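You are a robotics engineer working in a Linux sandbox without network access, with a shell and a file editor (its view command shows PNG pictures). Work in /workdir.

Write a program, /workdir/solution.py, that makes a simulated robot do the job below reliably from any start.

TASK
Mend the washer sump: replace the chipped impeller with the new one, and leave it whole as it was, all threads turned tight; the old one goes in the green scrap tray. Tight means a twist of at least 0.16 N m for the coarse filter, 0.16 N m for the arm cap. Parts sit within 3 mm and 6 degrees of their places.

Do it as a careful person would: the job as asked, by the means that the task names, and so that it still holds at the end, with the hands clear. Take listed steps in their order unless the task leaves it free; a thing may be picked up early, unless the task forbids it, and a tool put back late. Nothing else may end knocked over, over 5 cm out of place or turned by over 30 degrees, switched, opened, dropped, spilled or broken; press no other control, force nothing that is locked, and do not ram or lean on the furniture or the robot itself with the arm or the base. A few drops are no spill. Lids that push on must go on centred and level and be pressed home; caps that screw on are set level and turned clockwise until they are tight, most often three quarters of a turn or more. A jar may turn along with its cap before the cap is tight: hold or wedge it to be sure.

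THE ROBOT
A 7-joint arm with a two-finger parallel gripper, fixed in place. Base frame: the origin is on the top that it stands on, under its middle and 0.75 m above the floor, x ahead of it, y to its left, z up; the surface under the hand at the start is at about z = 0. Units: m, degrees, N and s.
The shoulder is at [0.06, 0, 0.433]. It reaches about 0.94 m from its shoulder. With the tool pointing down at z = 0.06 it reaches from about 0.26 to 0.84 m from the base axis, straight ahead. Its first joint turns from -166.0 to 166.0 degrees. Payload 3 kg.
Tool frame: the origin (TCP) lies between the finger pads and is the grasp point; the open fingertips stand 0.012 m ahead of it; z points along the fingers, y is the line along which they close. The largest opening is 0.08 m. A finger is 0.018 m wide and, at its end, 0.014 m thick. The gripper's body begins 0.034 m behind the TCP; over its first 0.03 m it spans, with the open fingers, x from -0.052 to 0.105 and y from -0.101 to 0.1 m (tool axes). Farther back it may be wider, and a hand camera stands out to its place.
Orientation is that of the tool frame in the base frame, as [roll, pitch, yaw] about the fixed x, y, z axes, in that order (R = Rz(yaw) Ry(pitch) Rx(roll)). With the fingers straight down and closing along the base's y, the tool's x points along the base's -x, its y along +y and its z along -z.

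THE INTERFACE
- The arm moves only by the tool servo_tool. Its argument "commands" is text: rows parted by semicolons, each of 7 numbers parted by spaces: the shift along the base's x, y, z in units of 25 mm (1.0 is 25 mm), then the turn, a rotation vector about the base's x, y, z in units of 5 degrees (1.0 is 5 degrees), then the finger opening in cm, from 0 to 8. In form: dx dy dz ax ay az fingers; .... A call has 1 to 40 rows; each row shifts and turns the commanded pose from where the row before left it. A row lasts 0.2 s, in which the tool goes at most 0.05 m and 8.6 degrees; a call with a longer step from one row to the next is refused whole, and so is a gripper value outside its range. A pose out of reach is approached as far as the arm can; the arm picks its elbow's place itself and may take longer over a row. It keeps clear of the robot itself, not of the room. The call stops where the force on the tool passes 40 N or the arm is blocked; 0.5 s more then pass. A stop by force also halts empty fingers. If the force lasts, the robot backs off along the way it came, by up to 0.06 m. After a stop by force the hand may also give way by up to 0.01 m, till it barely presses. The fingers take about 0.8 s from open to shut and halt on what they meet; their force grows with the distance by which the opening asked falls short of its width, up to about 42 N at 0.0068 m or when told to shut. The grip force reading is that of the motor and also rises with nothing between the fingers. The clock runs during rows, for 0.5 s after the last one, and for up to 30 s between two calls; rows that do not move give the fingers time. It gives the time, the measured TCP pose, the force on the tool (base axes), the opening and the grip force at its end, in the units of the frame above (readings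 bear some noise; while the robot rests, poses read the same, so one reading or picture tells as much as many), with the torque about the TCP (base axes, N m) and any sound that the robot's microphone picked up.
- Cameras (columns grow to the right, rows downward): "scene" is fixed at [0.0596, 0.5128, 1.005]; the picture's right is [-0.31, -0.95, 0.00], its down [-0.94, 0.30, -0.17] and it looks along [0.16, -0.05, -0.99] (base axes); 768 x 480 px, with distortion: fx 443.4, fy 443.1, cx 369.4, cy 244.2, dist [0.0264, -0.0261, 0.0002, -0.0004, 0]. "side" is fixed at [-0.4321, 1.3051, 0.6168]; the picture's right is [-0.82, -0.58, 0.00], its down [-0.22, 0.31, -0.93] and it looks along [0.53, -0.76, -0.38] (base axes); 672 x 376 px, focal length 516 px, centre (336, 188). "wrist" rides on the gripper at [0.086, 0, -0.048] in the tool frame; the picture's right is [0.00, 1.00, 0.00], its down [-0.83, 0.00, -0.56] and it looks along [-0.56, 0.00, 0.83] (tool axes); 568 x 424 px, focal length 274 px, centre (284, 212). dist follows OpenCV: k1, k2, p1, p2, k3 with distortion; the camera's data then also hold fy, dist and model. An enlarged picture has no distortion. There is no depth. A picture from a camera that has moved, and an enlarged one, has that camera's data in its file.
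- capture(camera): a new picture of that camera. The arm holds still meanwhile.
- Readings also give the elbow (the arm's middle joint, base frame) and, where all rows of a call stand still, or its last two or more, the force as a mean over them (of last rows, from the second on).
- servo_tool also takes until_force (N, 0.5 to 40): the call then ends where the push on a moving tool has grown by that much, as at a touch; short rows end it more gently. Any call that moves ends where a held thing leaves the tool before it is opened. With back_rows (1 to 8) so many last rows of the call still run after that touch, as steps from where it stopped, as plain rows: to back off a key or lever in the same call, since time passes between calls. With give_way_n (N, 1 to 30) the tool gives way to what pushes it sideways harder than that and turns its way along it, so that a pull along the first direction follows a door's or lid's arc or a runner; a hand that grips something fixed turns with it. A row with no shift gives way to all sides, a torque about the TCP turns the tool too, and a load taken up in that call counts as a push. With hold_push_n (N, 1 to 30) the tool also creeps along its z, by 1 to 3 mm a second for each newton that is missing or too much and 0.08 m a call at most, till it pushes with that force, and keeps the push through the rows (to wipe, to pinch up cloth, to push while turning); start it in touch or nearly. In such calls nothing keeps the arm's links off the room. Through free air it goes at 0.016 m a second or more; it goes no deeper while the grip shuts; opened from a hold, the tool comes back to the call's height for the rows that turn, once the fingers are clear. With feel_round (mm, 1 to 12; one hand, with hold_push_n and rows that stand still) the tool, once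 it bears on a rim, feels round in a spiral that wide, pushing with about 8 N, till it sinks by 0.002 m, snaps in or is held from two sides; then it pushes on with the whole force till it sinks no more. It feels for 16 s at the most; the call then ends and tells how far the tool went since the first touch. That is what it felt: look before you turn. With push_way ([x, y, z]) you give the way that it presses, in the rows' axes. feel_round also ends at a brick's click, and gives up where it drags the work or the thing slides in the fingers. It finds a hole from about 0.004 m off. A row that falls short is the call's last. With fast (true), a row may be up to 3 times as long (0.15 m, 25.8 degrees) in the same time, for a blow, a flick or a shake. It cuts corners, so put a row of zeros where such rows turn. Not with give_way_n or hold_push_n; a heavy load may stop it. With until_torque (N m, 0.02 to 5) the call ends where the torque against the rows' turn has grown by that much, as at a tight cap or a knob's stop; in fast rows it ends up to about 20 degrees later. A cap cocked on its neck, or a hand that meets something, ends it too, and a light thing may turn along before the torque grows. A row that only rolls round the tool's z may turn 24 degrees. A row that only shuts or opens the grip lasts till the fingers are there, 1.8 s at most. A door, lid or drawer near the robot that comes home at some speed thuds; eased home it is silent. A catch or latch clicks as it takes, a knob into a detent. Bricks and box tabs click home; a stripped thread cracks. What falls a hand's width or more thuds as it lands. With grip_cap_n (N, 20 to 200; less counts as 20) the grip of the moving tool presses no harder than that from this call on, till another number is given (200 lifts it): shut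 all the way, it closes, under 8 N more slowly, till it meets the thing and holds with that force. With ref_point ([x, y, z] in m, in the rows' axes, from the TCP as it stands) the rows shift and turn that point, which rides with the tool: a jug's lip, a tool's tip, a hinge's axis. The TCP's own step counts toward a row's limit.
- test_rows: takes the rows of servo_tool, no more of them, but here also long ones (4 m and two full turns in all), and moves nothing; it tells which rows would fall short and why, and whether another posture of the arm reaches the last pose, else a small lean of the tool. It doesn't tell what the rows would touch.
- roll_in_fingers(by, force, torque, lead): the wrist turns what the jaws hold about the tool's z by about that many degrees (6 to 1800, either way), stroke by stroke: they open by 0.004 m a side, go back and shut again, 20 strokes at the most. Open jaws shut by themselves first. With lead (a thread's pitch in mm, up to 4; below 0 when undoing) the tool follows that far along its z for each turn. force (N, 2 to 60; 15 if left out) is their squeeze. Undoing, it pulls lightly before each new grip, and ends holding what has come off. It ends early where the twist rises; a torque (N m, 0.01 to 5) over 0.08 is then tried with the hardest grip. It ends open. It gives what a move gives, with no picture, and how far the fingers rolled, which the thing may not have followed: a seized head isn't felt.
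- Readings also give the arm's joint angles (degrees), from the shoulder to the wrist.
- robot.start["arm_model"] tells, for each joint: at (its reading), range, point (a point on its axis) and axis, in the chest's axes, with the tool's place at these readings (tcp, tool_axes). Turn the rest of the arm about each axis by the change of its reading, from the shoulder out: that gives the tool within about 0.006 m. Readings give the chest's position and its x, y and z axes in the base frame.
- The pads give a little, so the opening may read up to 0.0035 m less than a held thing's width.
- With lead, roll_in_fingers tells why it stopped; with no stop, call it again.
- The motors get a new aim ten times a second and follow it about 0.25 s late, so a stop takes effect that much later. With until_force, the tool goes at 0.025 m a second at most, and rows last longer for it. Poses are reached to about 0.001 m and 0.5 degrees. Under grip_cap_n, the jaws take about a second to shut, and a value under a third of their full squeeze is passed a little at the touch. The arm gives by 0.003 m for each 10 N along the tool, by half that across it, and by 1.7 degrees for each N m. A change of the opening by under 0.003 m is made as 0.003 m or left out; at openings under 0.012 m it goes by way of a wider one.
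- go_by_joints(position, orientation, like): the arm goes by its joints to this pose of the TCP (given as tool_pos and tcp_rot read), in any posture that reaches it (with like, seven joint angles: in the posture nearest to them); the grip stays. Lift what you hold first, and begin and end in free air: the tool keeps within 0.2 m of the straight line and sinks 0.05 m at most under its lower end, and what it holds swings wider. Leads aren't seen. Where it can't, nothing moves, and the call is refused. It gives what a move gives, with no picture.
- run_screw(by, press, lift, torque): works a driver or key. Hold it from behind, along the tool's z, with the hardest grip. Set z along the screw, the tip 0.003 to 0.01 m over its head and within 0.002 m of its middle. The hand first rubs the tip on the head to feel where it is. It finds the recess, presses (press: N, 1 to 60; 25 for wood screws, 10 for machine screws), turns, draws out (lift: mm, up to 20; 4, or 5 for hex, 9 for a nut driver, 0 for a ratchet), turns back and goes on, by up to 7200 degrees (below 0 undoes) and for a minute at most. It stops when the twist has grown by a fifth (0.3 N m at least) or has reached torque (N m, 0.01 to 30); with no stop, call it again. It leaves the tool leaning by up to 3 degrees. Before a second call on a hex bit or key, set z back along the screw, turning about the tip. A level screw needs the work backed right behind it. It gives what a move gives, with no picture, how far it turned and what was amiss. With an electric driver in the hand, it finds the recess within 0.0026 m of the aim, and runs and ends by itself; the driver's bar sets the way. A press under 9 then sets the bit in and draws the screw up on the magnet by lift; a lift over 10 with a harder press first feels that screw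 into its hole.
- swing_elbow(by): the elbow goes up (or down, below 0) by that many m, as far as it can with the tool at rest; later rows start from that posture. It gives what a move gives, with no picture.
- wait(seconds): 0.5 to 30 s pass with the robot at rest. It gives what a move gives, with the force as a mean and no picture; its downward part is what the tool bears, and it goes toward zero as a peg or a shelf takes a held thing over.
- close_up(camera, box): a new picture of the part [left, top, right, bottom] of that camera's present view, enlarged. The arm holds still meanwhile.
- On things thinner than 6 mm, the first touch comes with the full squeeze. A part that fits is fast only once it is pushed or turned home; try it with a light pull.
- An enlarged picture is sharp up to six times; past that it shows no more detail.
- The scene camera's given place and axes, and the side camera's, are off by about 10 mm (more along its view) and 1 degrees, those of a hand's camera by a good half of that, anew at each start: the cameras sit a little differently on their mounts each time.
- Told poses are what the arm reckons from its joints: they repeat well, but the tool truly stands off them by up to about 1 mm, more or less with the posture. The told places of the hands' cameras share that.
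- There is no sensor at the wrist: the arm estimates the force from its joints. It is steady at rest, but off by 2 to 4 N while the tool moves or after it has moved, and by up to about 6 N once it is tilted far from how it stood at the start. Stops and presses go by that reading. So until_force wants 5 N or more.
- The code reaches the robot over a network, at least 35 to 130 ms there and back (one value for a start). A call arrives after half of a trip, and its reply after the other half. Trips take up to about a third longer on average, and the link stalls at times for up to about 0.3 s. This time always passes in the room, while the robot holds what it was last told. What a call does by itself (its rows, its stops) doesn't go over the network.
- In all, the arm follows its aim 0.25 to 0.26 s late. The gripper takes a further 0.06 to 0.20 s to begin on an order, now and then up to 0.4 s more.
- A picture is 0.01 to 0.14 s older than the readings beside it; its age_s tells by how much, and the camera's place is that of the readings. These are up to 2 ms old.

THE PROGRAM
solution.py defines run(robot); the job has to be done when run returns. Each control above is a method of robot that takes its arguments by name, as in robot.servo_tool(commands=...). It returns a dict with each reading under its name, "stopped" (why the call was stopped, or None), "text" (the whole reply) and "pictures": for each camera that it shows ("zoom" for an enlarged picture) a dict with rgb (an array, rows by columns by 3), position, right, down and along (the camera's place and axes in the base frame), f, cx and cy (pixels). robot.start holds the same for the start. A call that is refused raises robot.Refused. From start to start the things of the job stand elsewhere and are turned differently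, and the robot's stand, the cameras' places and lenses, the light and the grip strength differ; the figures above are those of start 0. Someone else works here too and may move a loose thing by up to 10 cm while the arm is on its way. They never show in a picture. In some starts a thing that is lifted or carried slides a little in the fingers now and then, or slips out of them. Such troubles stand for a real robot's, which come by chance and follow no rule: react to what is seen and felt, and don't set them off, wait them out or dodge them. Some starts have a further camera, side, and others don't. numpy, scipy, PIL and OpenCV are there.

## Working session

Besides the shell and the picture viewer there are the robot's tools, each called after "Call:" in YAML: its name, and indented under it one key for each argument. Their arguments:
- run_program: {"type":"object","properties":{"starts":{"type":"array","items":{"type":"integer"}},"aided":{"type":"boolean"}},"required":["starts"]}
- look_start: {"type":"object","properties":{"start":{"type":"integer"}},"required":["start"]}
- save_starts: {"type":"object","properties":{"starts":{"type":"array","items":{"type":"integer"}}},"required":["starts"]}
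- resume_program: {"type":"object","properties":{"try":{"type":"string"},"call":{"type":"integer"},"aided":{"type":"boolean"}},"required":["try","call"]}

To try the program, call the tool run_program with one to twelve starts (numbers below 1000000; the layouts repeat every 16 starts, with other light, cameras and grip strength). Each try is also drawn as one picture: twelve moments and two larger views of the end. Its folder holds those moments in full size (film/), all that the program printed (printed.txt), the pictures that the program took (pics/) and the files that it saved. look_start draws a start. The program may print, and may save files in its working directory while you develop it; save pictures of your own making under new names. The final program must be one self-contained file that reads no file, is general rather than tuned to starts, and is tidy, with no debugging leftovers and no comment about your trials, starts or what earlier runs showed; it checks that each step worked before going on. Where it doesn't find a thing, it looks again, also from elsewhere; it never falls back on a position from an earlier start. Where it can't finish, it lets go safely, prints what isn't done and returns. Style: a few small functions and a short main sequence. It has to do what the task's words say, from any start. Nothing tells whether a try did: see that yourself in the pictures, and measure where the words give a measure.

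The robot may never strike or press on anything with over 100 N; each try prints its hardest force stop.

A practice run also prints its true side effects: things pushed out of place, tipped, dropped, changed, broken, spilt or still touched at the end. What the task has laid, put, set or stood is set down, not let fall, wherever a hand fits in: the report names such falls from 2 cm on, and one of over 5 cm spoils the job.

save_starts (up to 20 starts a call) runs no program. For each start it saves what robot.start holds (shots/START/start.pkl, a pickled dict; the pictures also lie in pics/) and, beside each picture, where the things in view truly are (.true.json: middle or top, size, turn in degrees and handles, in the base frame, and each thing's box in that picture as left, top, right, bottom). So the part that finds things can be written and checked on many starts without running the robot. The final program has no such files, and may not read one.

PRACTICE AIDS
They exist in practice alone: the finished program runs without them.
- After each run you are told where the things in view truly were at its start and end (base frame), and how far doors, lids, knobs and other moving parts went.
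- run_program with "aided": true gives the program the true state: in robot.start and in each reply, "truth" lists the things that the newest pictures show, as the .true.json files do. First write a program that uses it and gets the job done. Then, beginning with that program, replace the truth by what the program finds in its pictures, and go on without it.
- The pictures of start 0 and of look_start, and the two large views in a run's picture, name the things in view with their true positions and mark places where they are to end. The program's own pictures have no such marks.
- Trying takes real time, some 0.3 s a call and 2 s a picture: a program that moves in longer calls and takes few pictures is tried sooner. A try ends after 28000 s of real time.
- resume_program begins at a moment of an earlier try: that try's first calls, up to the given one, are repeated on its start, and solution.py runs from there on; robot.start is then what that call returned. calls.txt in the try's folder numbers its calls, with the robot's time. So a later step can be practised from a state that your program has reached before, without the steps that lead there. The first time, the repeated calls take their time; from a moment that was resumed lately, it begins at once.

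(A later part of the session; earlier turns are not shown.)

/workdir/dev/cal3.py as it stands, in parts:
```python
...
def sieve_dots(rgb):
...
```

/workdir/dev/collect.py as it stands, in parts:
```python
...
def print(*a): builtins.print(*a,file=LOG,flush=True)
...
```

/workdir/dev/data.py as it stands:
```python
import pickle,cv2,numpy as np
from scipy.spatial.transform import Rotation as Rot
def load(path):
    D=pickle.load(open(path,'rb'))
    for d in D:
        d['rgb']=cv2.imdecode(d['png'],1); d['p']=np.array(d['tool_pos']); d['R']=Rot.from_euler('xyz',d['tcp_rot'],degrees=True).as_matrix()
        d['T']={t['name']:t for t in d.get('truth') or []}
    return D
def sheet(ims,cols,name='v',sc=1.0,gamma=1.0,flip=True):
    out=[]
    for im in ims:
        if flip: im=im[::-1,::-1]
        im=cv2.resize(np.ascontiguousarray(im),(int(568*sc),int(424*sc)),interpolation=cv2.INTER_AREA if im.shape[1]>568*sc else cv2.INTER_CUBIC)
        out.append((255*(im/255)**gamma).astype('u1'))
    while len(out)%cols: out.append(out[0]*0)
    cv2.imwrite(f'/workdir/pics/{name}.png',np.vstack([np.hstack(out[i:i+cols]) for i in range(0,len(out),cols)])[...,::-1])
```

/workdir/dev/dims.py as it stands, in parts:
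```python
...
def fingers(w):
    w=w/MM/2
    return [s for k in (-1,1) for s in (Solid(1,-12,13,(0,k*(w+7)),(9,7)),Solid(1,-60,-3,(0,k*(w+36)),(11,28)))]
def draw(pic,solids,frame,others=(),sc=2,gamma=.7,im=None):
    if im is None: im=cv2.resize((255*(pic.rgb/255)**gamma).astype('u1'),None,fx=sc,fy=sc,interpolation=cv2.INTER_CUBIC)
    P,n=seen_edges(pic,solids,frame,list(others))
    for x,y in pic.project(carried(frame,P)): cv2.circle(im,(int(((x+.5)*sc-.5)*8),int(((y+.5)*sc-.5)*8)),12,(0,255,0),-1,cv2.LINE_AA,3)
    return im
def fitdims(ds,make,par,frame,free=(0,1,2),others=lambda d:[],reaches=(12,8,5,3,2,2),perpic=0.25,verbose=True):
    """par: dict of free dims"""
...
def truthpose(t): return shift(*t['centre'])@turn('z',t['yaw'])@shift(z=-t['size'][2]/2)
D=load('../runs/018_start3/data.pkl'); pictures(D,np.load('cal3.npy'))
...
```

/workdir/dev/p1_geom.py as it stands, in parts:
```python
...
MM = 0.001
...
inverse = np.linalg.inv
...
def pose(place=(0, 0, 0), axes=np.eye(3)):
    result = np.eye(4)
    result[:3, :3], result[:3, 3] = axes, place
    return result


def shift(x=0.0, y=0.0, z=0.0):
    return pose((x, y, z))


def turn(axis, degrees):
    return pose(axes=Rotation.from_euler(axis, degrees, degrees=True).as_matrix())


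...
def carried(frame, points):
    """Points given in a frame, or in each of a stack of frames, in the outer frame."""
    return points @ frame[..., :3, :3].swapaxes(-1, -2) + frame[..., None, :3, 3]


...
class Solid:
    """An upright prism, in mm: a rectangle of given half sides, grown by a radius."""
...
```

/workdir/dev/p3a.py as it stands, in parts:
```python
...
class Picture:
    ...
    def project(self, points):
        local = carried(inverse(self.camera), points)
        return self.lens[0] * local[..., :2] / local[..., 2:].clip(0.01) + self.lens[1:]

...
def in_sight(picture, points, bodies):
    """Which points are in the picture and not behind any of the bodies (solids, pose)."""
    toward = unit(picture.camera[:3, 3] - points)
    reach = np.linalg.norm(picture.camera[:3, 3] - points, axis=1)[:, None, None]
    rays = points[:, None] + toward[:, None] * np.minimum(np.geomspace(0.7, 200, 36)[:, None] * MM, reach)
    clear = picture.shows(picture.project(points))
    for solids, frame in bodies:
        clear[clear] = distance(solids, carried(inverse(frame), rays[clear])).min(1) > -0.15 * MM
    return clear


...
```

View /workdir/pics/v.png

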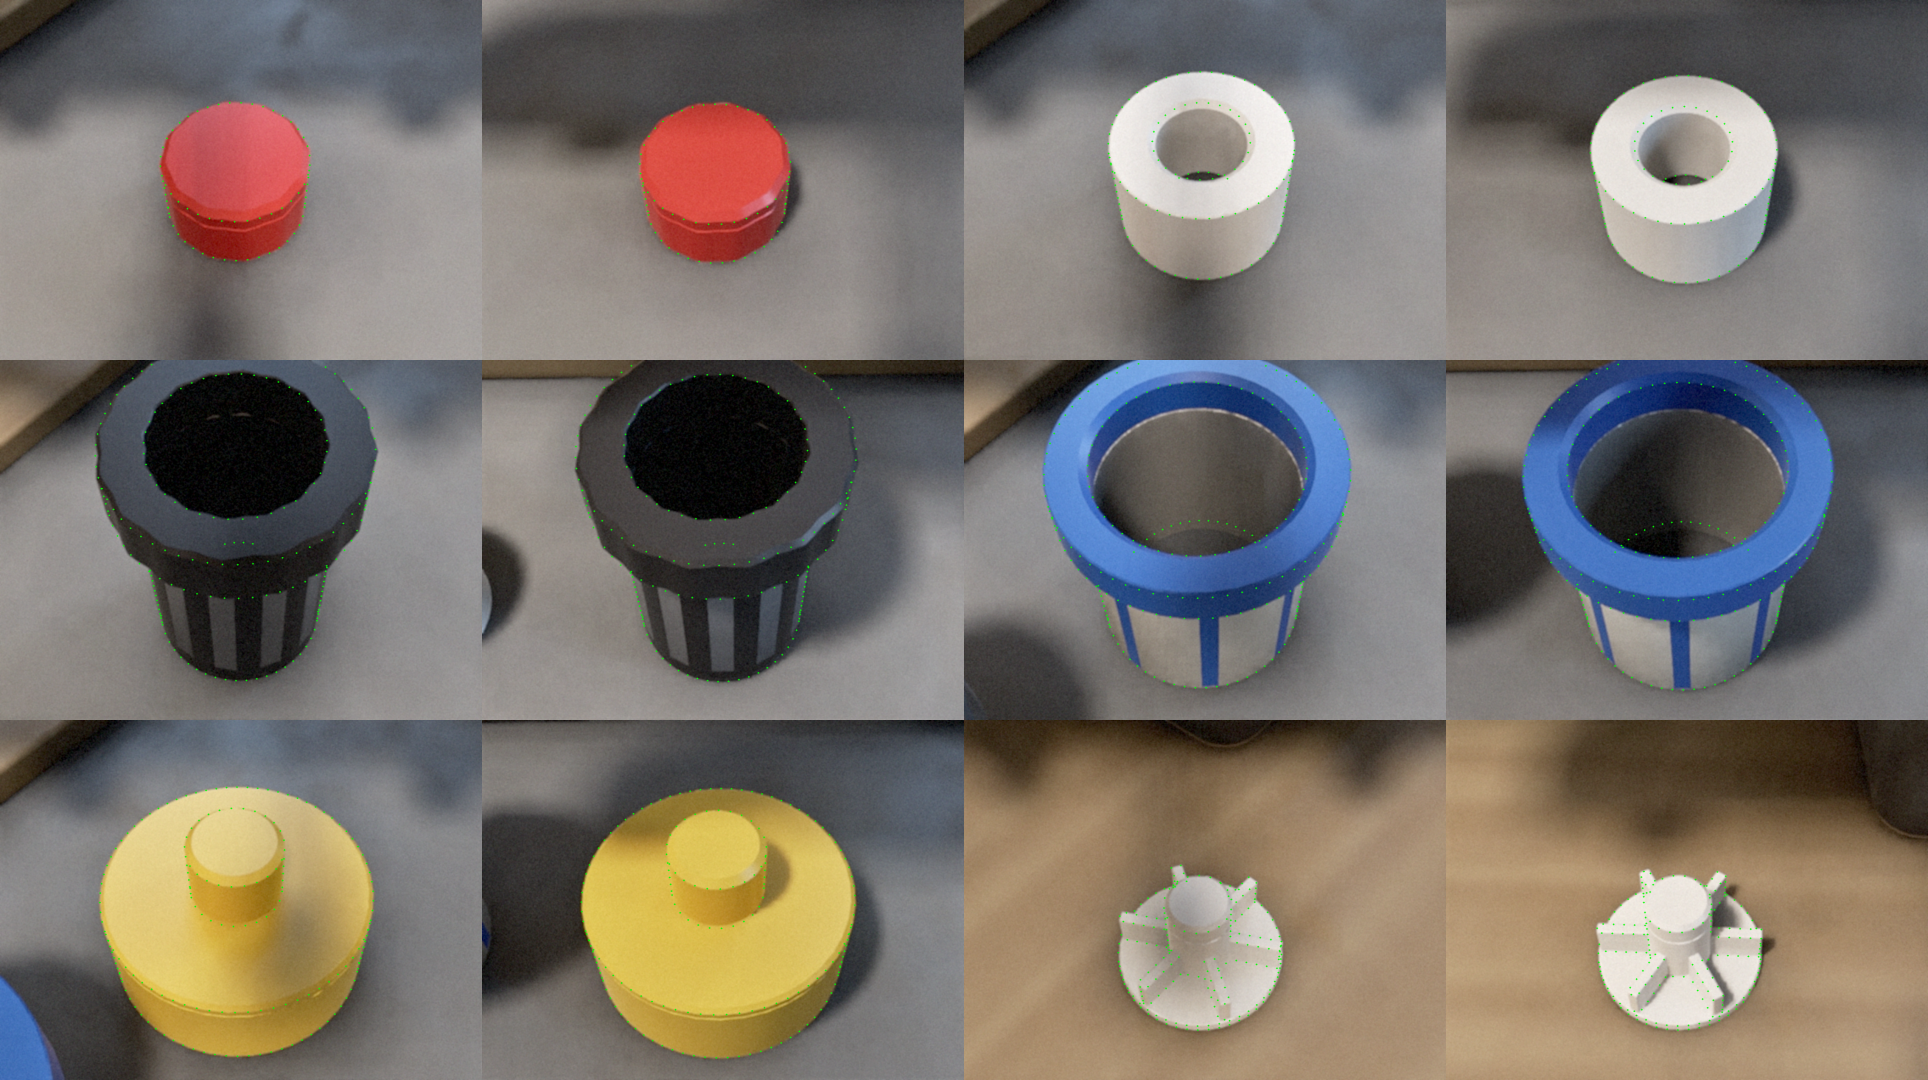

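```bash
cd /workdir/dev && sed -i 's/np.geomspace(0.7, 200, 36)\[:, None\] \* MM/RAY_STEPS[:, None]/' p3a.py && sed -i '1i RAY_STEPS = (np.geomspace(0.7, 130, 64) + np.arange(64)) * MM\n\n' p3a.py && cat > v1.py <<'E'
from dims import *
def rect(d,F,z,ur,vr,res=0.00035):
    U,V=np.meshgrid(np.arange(*ur,res),np.arange(vr[1],vr[0],-res)); px=d['pic'].project(carried(F,np.stack([U,V,U*0+z],-1).reshape(-1,3))).reshape(*U.shape,2)
    im=cv2.remap(d['rgb'],px.astype('f4'),None,cv2.INTER_CUBIC); im=(255*(im/255)**.6).astype('u1')
    for u in np.arange(np.ceil(ur[0]*100)/100,ur[1],.01):
        for v in np.arange(np.ceil(vr[0]*100)/100,vr[1],.01): cv2.circle(im,(int(round((u-ur[0])/res)),int(round((vr[1]-v)/res))),2 if abs(u*20-round(u*20))+abs(v*20-round(v*20))<.01 else 1,(255,0,0),-1)
    return im
F=shift(.4716,.0191,0.001)@turn('z',-135)
if __name__=='__main__':
    ims=[rect(D[i],F,.074,(-.14,.14),(-.1,.1)) for i in (93,97,101,64)]
    A=truthpose(D[26]['T']['spray arm'])
    arm=[rect(D[i],F@shift(.076),.111,(-.16,.16),(-.035,.035),.0004)[:,:ims[0].shape[1]] for i in (17,19)]
    cv2.imwrite('../pics/v.png',np.vstack([np.hstack(ims[:2]),np.hstack(ims[2:]),np.hstack(arm)])[...,::-1])
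E
python v1.py
```

```text
Traceback (most recent call last):
  File "/workdir/dev/v1.py", line 13, in <module>
    cv2.imwrite('../pics/v.png',np.vstack([np.hstack(ims[:2]),np.hstack(ims[2:]),np.hstack(arm)])[...,::-1])
                                ~~~~~~~~~^^^^^^^^^^^^^^^^^^^^^^^^^^^^^^^^^^^^^^^^^^^^^^^^^^^^^^^^
ValueError: all the input array dimensions except for the concatenation axis must match exactly, but along dimension 1, the array at index 0 has size 1602 and the array at index 2 has size 1600
```

View /workdir/pics/v.png

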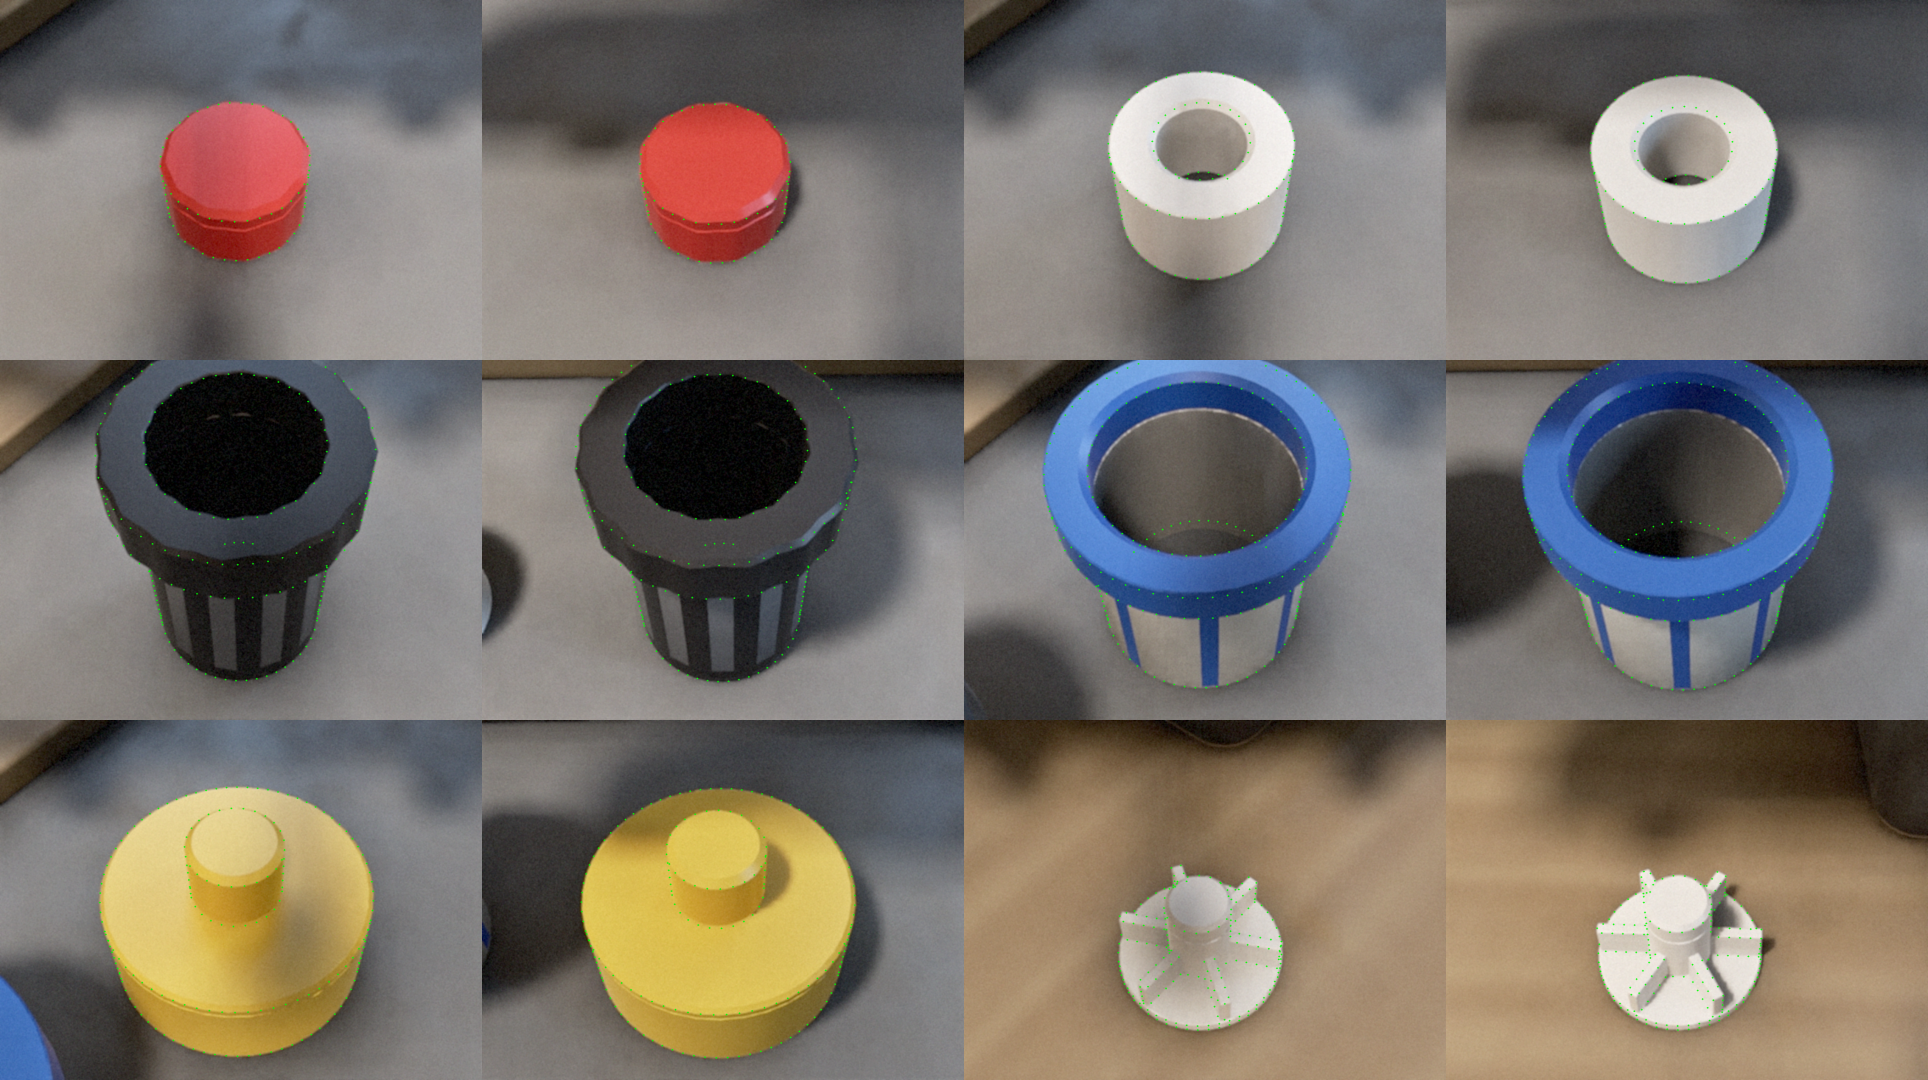

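```bash
cd /workdir/dev && sed -i 's/np.vstack(\[np.hstack(ims\[:2\]),np.hstack(ims\[2:\]),np.hstack(arm)\])/np.vstack([np.hstack(k)[:,:1600] for k in (ims[:2],ims[2:],arm)])/' v1.py && python v1.py && echo ok
```

```text
ok
```

View /workdir/pics/v.png

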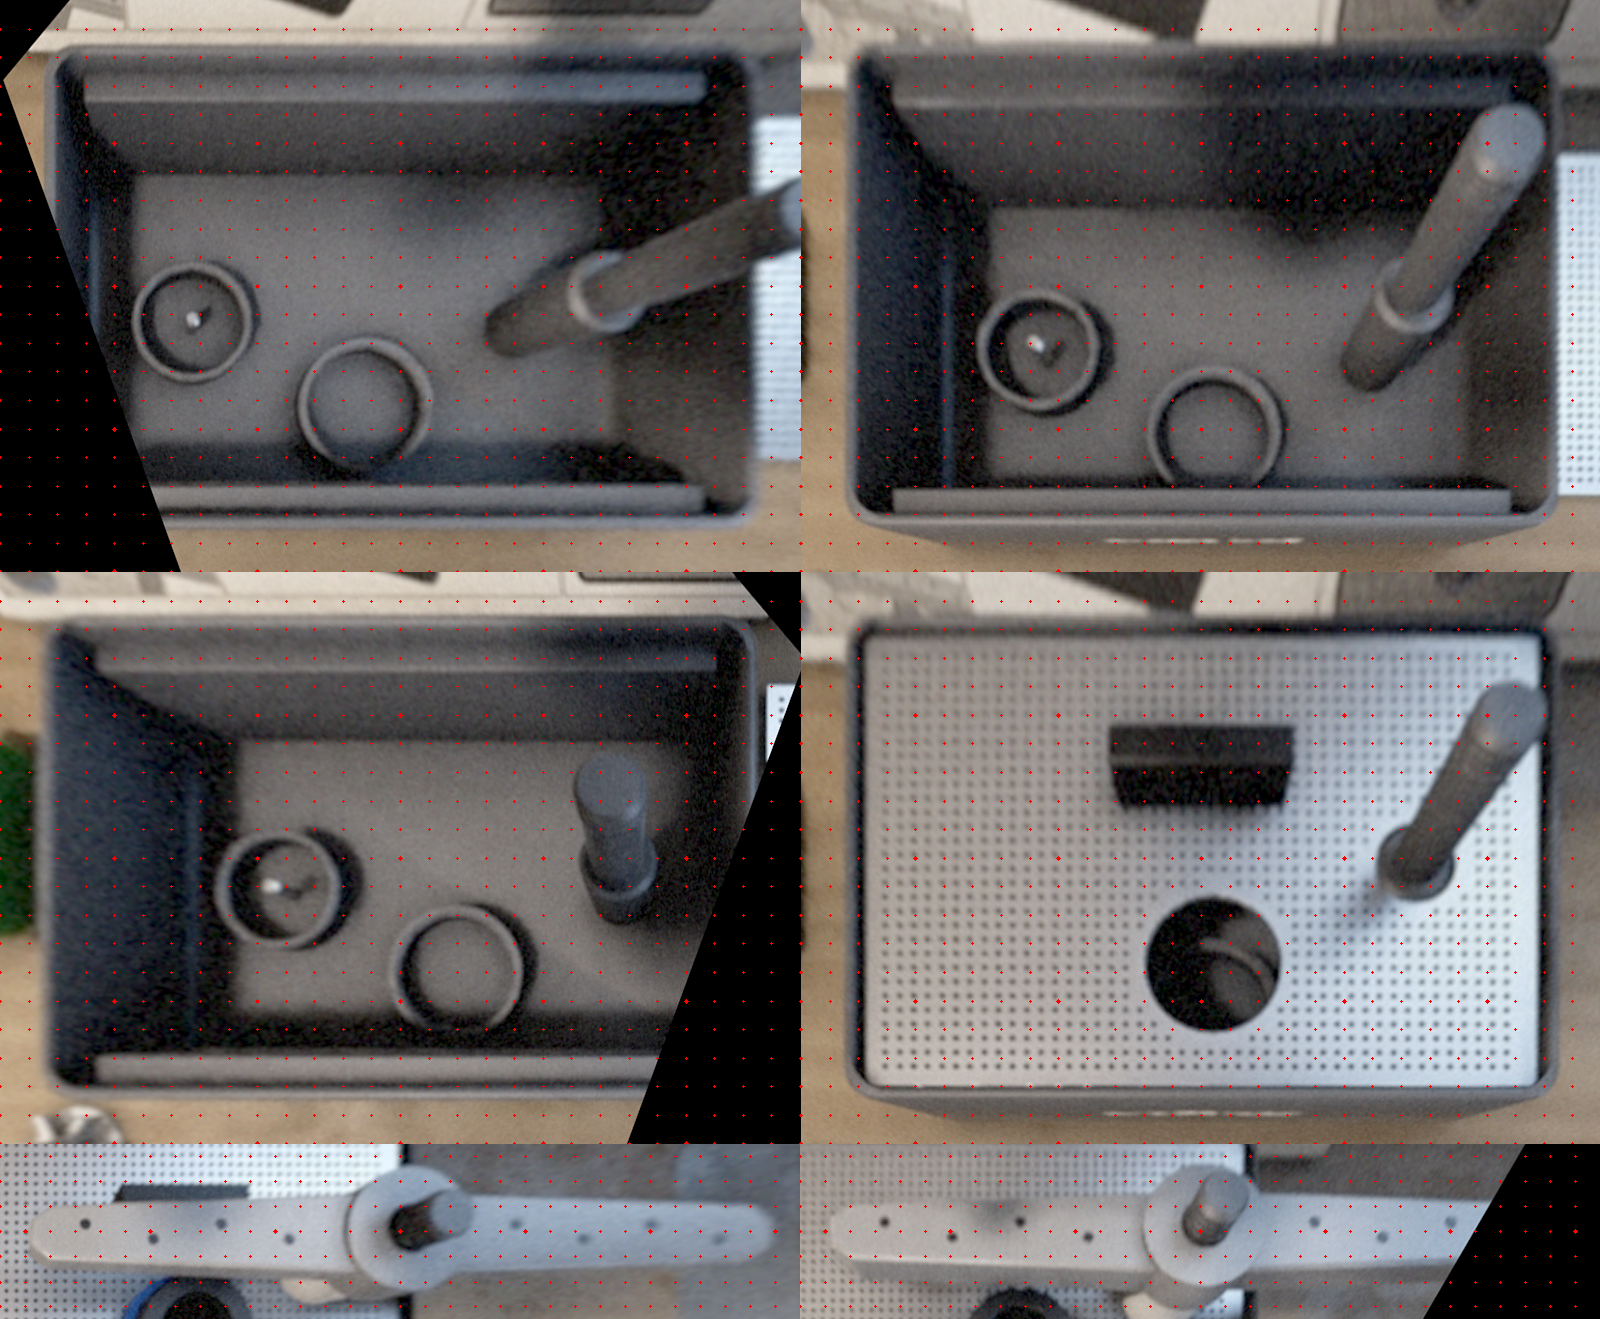

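```bash
cd /workdir/dev && cat > dims2.py <<'E'
from dims import *
F0=shift(.4716,.0191,0.001)@turn('z',-135)
def sump(a,b,h,ai,bi,la,lb,lz,wr,wi,wz,sr,si,sz,pr,pz,qr,qz,fl,su,sv,wu,kz):
    return [Solid(12,12,h,half=(a-12,b-12)),Solid(8,fl,h,half=(ai-8,bi-8),hollow=True),
      Solid(.01,lz-4,lz,(0,lb+5),(la,5)),Solid(.01,lz-4,lz,(0,-lb-5),(la,5)),
      Solid(wr,fl,wz,(wu,0)),Solid(wi,fl,wz,(wu,0),hollow=True),Solid(3,fl,kz,(wu,0)),
      Solid(sr,fl,sz,(su,sv)),Solid(si,fl,sz,(su,sv),hollow=True),Solid(qr,fl,qz,(76,0)),Solid(pr,qz,pz,(76,0))]
par=dict(a=125,b=85,h=74,ai=121,bi=81,la=110,lb=71,lz=68,wr=26,wi=23,wz=32,sr=29,si=25.5,sz=28,pr=9,pz=127,qr=13,qz=71,fl=18,su=4,sv=-36,wu=-72,kz=36)
ds=D[93:105]
S,F=fitdims(ds,sump,par,F0,free=(0,1,2,5),reaches=(6,4,3,3,2,2))
ims=[draw(D[i]['pic'],S,F,[(fingers(D[i]['width']),D[i]['tool'])],gamma=.55) for i in (93,97,98,99,100,104)]
def arm(R,H,b,L,w,t,z0,z1):
    return [Solid(R,0,H),Solid(8,z0,z1,half=(L-8,w-8),taper=t),Solid(b,0,H,hollow=True)]+[Solid(2,z1-1,z1,(k*(45+27*i),k*3*(-1)**i),hollow=True) for i in range(4) for k in (1,-1)]
ds=[d for d in D if d['tag']=='parked spray arm']
S,F=fitdims(ds,arm,dict(R=24,H=16.5,b=10,L=148,w=17.5,t=.04,z0=3,z1=13),truthpose(ds[2]['T']['spray arm']),free=(0,1,2,5),reaches=(6,4,3,3,2,2))
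ims+=[draw(d['pic'],S,F,[(fingers(d['width']),d['tool'])]) for d in (ds[0],ds[2],ds[3])]
ds=D[67:73]
def sieve(a,b,t,fr,pr,ha,hb,hz,hv,fu,fv):
    return [Solid(.01,0,t,half=(a,b)),Solid(fr,0,t,(fu,fv),hollow=True),Solid(pr,0,t,(76,0),hollow=True),Solid(2,t,hz,(0,hv),(ha-2,hb-2))]
S,F=fitdims(ds,sieve,dict(a=118.5,b=79,t=3,fr=25,pr=15,ha=28,hb=7,hz=23.5,hv=25,fu=4,fv=-36),truthpose(ds[2]['T']['flat sieve']),free=(0,1,2,5),reaches=(6,4,3,3,2,2))
ims+=[draw(d['pic'],S,F,[(fingers(d['width']),d['tool'])]) for d in (ds[0],ds[2],ds[3])]
import cal3
for d in ds[::2]:
    px,n,_=cal3.sieve_dots(d['rgb']); pic=d['pic']; K=np.array([[pic.lens[0],0,pic.lens[1]],[0,pic.lens[0],pic.lens[2]],[0,0,1]])
    ok,r,t=cv2.solvePnP(np.c_[n*.005,0*n[:,0]],px,K,None); T=inverse(F)@pic.camera@pose(t.ravel(),cv2.Rodrigues(r)[0]); print(np.round(T[:3,3]/MM,2),np.round(Rotation.from_matrix(T[:3,:3]).as_rotvec(degrees=True),2))
sheet(ims,3,sc=1.1)
E
time python dims2.py
```

```text
[ 5.000e-02 -1.900e-01  2.047e+01 -0.000e+00 -0.000e+00 -1.000e-02] {'a': 124.59, 'b': 84.26, 'h': 54.51, 'ai': 120.79, 'bi': 80.71, 'la': 111.48, 'lb': 70.02, 'lz': 47.98, 'wr': 25.93, 'wi': 22.33, 'wz': 12.84, 'sr': 28.57, 'si': 24.88, 'sz': 10.11, 'pr': 9.17, 'pz': 105.88, 'qr': 13.94, 'qz': 49.78, 'fl': 0.59, 'su': 4.15, 'sv': -35.75, 'wu': -71.9, 'kz': 16.69} med 0.36
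[-0.56 -0.11  1.68 -0.    0.   -0.03] {'R': 23.91, 'H': 16.0, 'b': 9.52, 'L': 146.55, 'w': 16.46, 't': 0.04, 'z0': 0.97, 'z1': 12.69} med 0.36
[-1.01  0.3   4.5   0.01  0.   -0.09] {'a': 118.78, 'b': 79.15, 't': 0.06, 'fr': 24.48, 'pr': 14.42, 'ha': 29.4, 'hb': 6.85, 'hz': 19.04, 'hv': 25.33, 'fu': 4.15, 'fv': -35.92} med 0.19
[-1.74  0.08  0.28] [-0.    0.   -0.04]
[-1.97  0.23  0.37] [ 0.01  0.03 -0.06]
[-2.25  0.06  0.57] [ 0.01  0.02 -0.06]
real	0m14.588s
user	0m20.118s
sys	0m0.545s
```

View /workdir/pics/v.png

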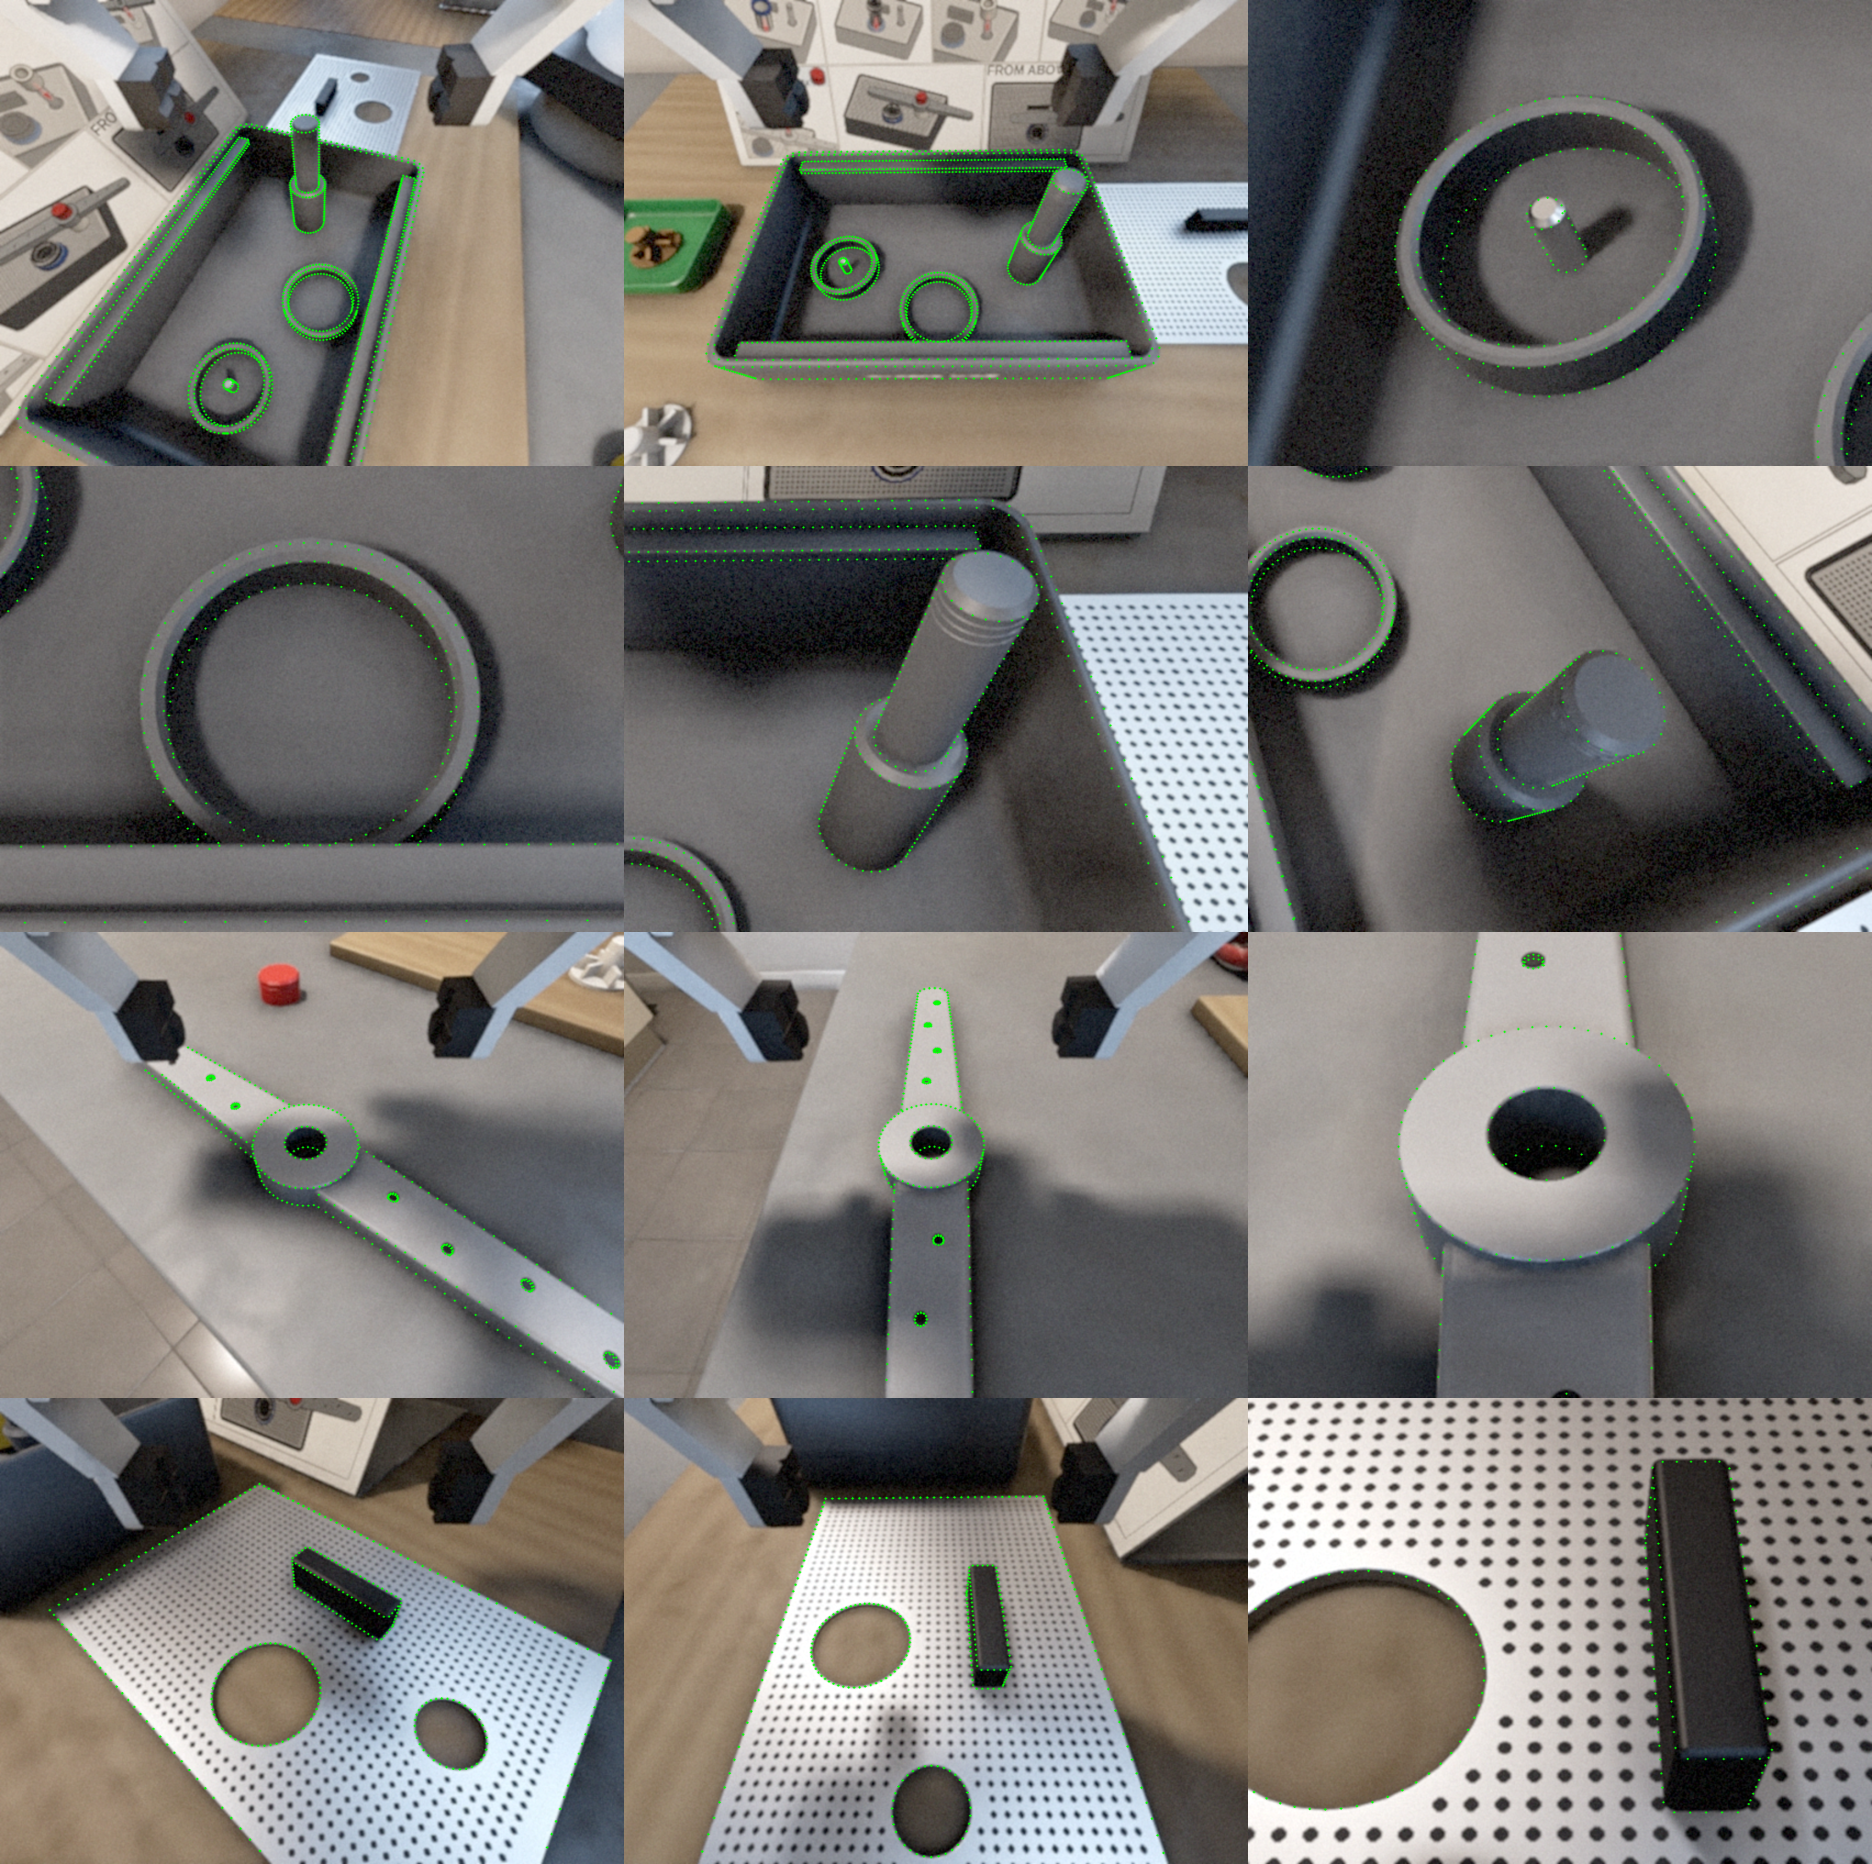

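```bash
cd /workdir/dev
python - <<'E'
import cv2,numpy as np,glob,json
from data import *
ims=[]
for s in (0,1,2,3,5,8,9,11,14,15):
    try: im=cv2.imread(f'../shots/{s}/pics/000_side.png')
    except: continue
    if im is None: continue
    import pickle; d=pickle.load(open(f'../shots/{s}/start.pkl','rb')); p=d['pictures']['side']; q=np.array(d['tool_pos'])+[0,0,.05]-p['position']
    x=p['cx']+p['f']*(q@p['right'])/(q@p['along']); y=p['cy']+p['f']*(q@p['down'])/(q@p['along']); h=p['f']*.16/(q@p['along'])
    M=np.array([[200/h,0,200-x*200/h],[0,200/h,200-y*200/h]]); ims.append(cv2.warpAffine(im,M,(400,400),flags=cv2.INTER_CUBIC))
while len(ims)%4: ims.append(ims[0]*0)
cv2.imwrite('../pics/v.png',np.vstack([np.hstack(ims[i:i+4]) for i in range(0,len(ims),4)]))
E
cat > v2.py <<'E'
from dims import *
F=shift(.4716,.0191,0.001)@turn('z',-135)
# leaflet front-face side edges, seen in pictures 2 and 5: back-project onto the plane u=+-0.21
for i,u in ((2,.21),(5,-.21)):
    d=D[i]; res=.001; V,Z=np.meshgrid(np.arange(.05,.35,res),np.arange(.3,0,-res)); px=d['pic'].project(carried(F,np.stack([V*0+u,V,Z],-1).reshape(-1,3))).reshape(*V.shape,2)
    im=cv2.remap(d['rgb'],px.astype('f4'),None,cv2.INTER_CUBIC); im[::50]=255,0,0; im[:,::50]=255,0,0
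    v=cv2.imread('../pics/v.png'); v[-400:-100,-400*(1+(i==5)):][:,:300]=im[:300,:300,::-1]; cv2.imwrite('../pics/v.png',v)
E
python v2.py
```

```text
(no output)
```

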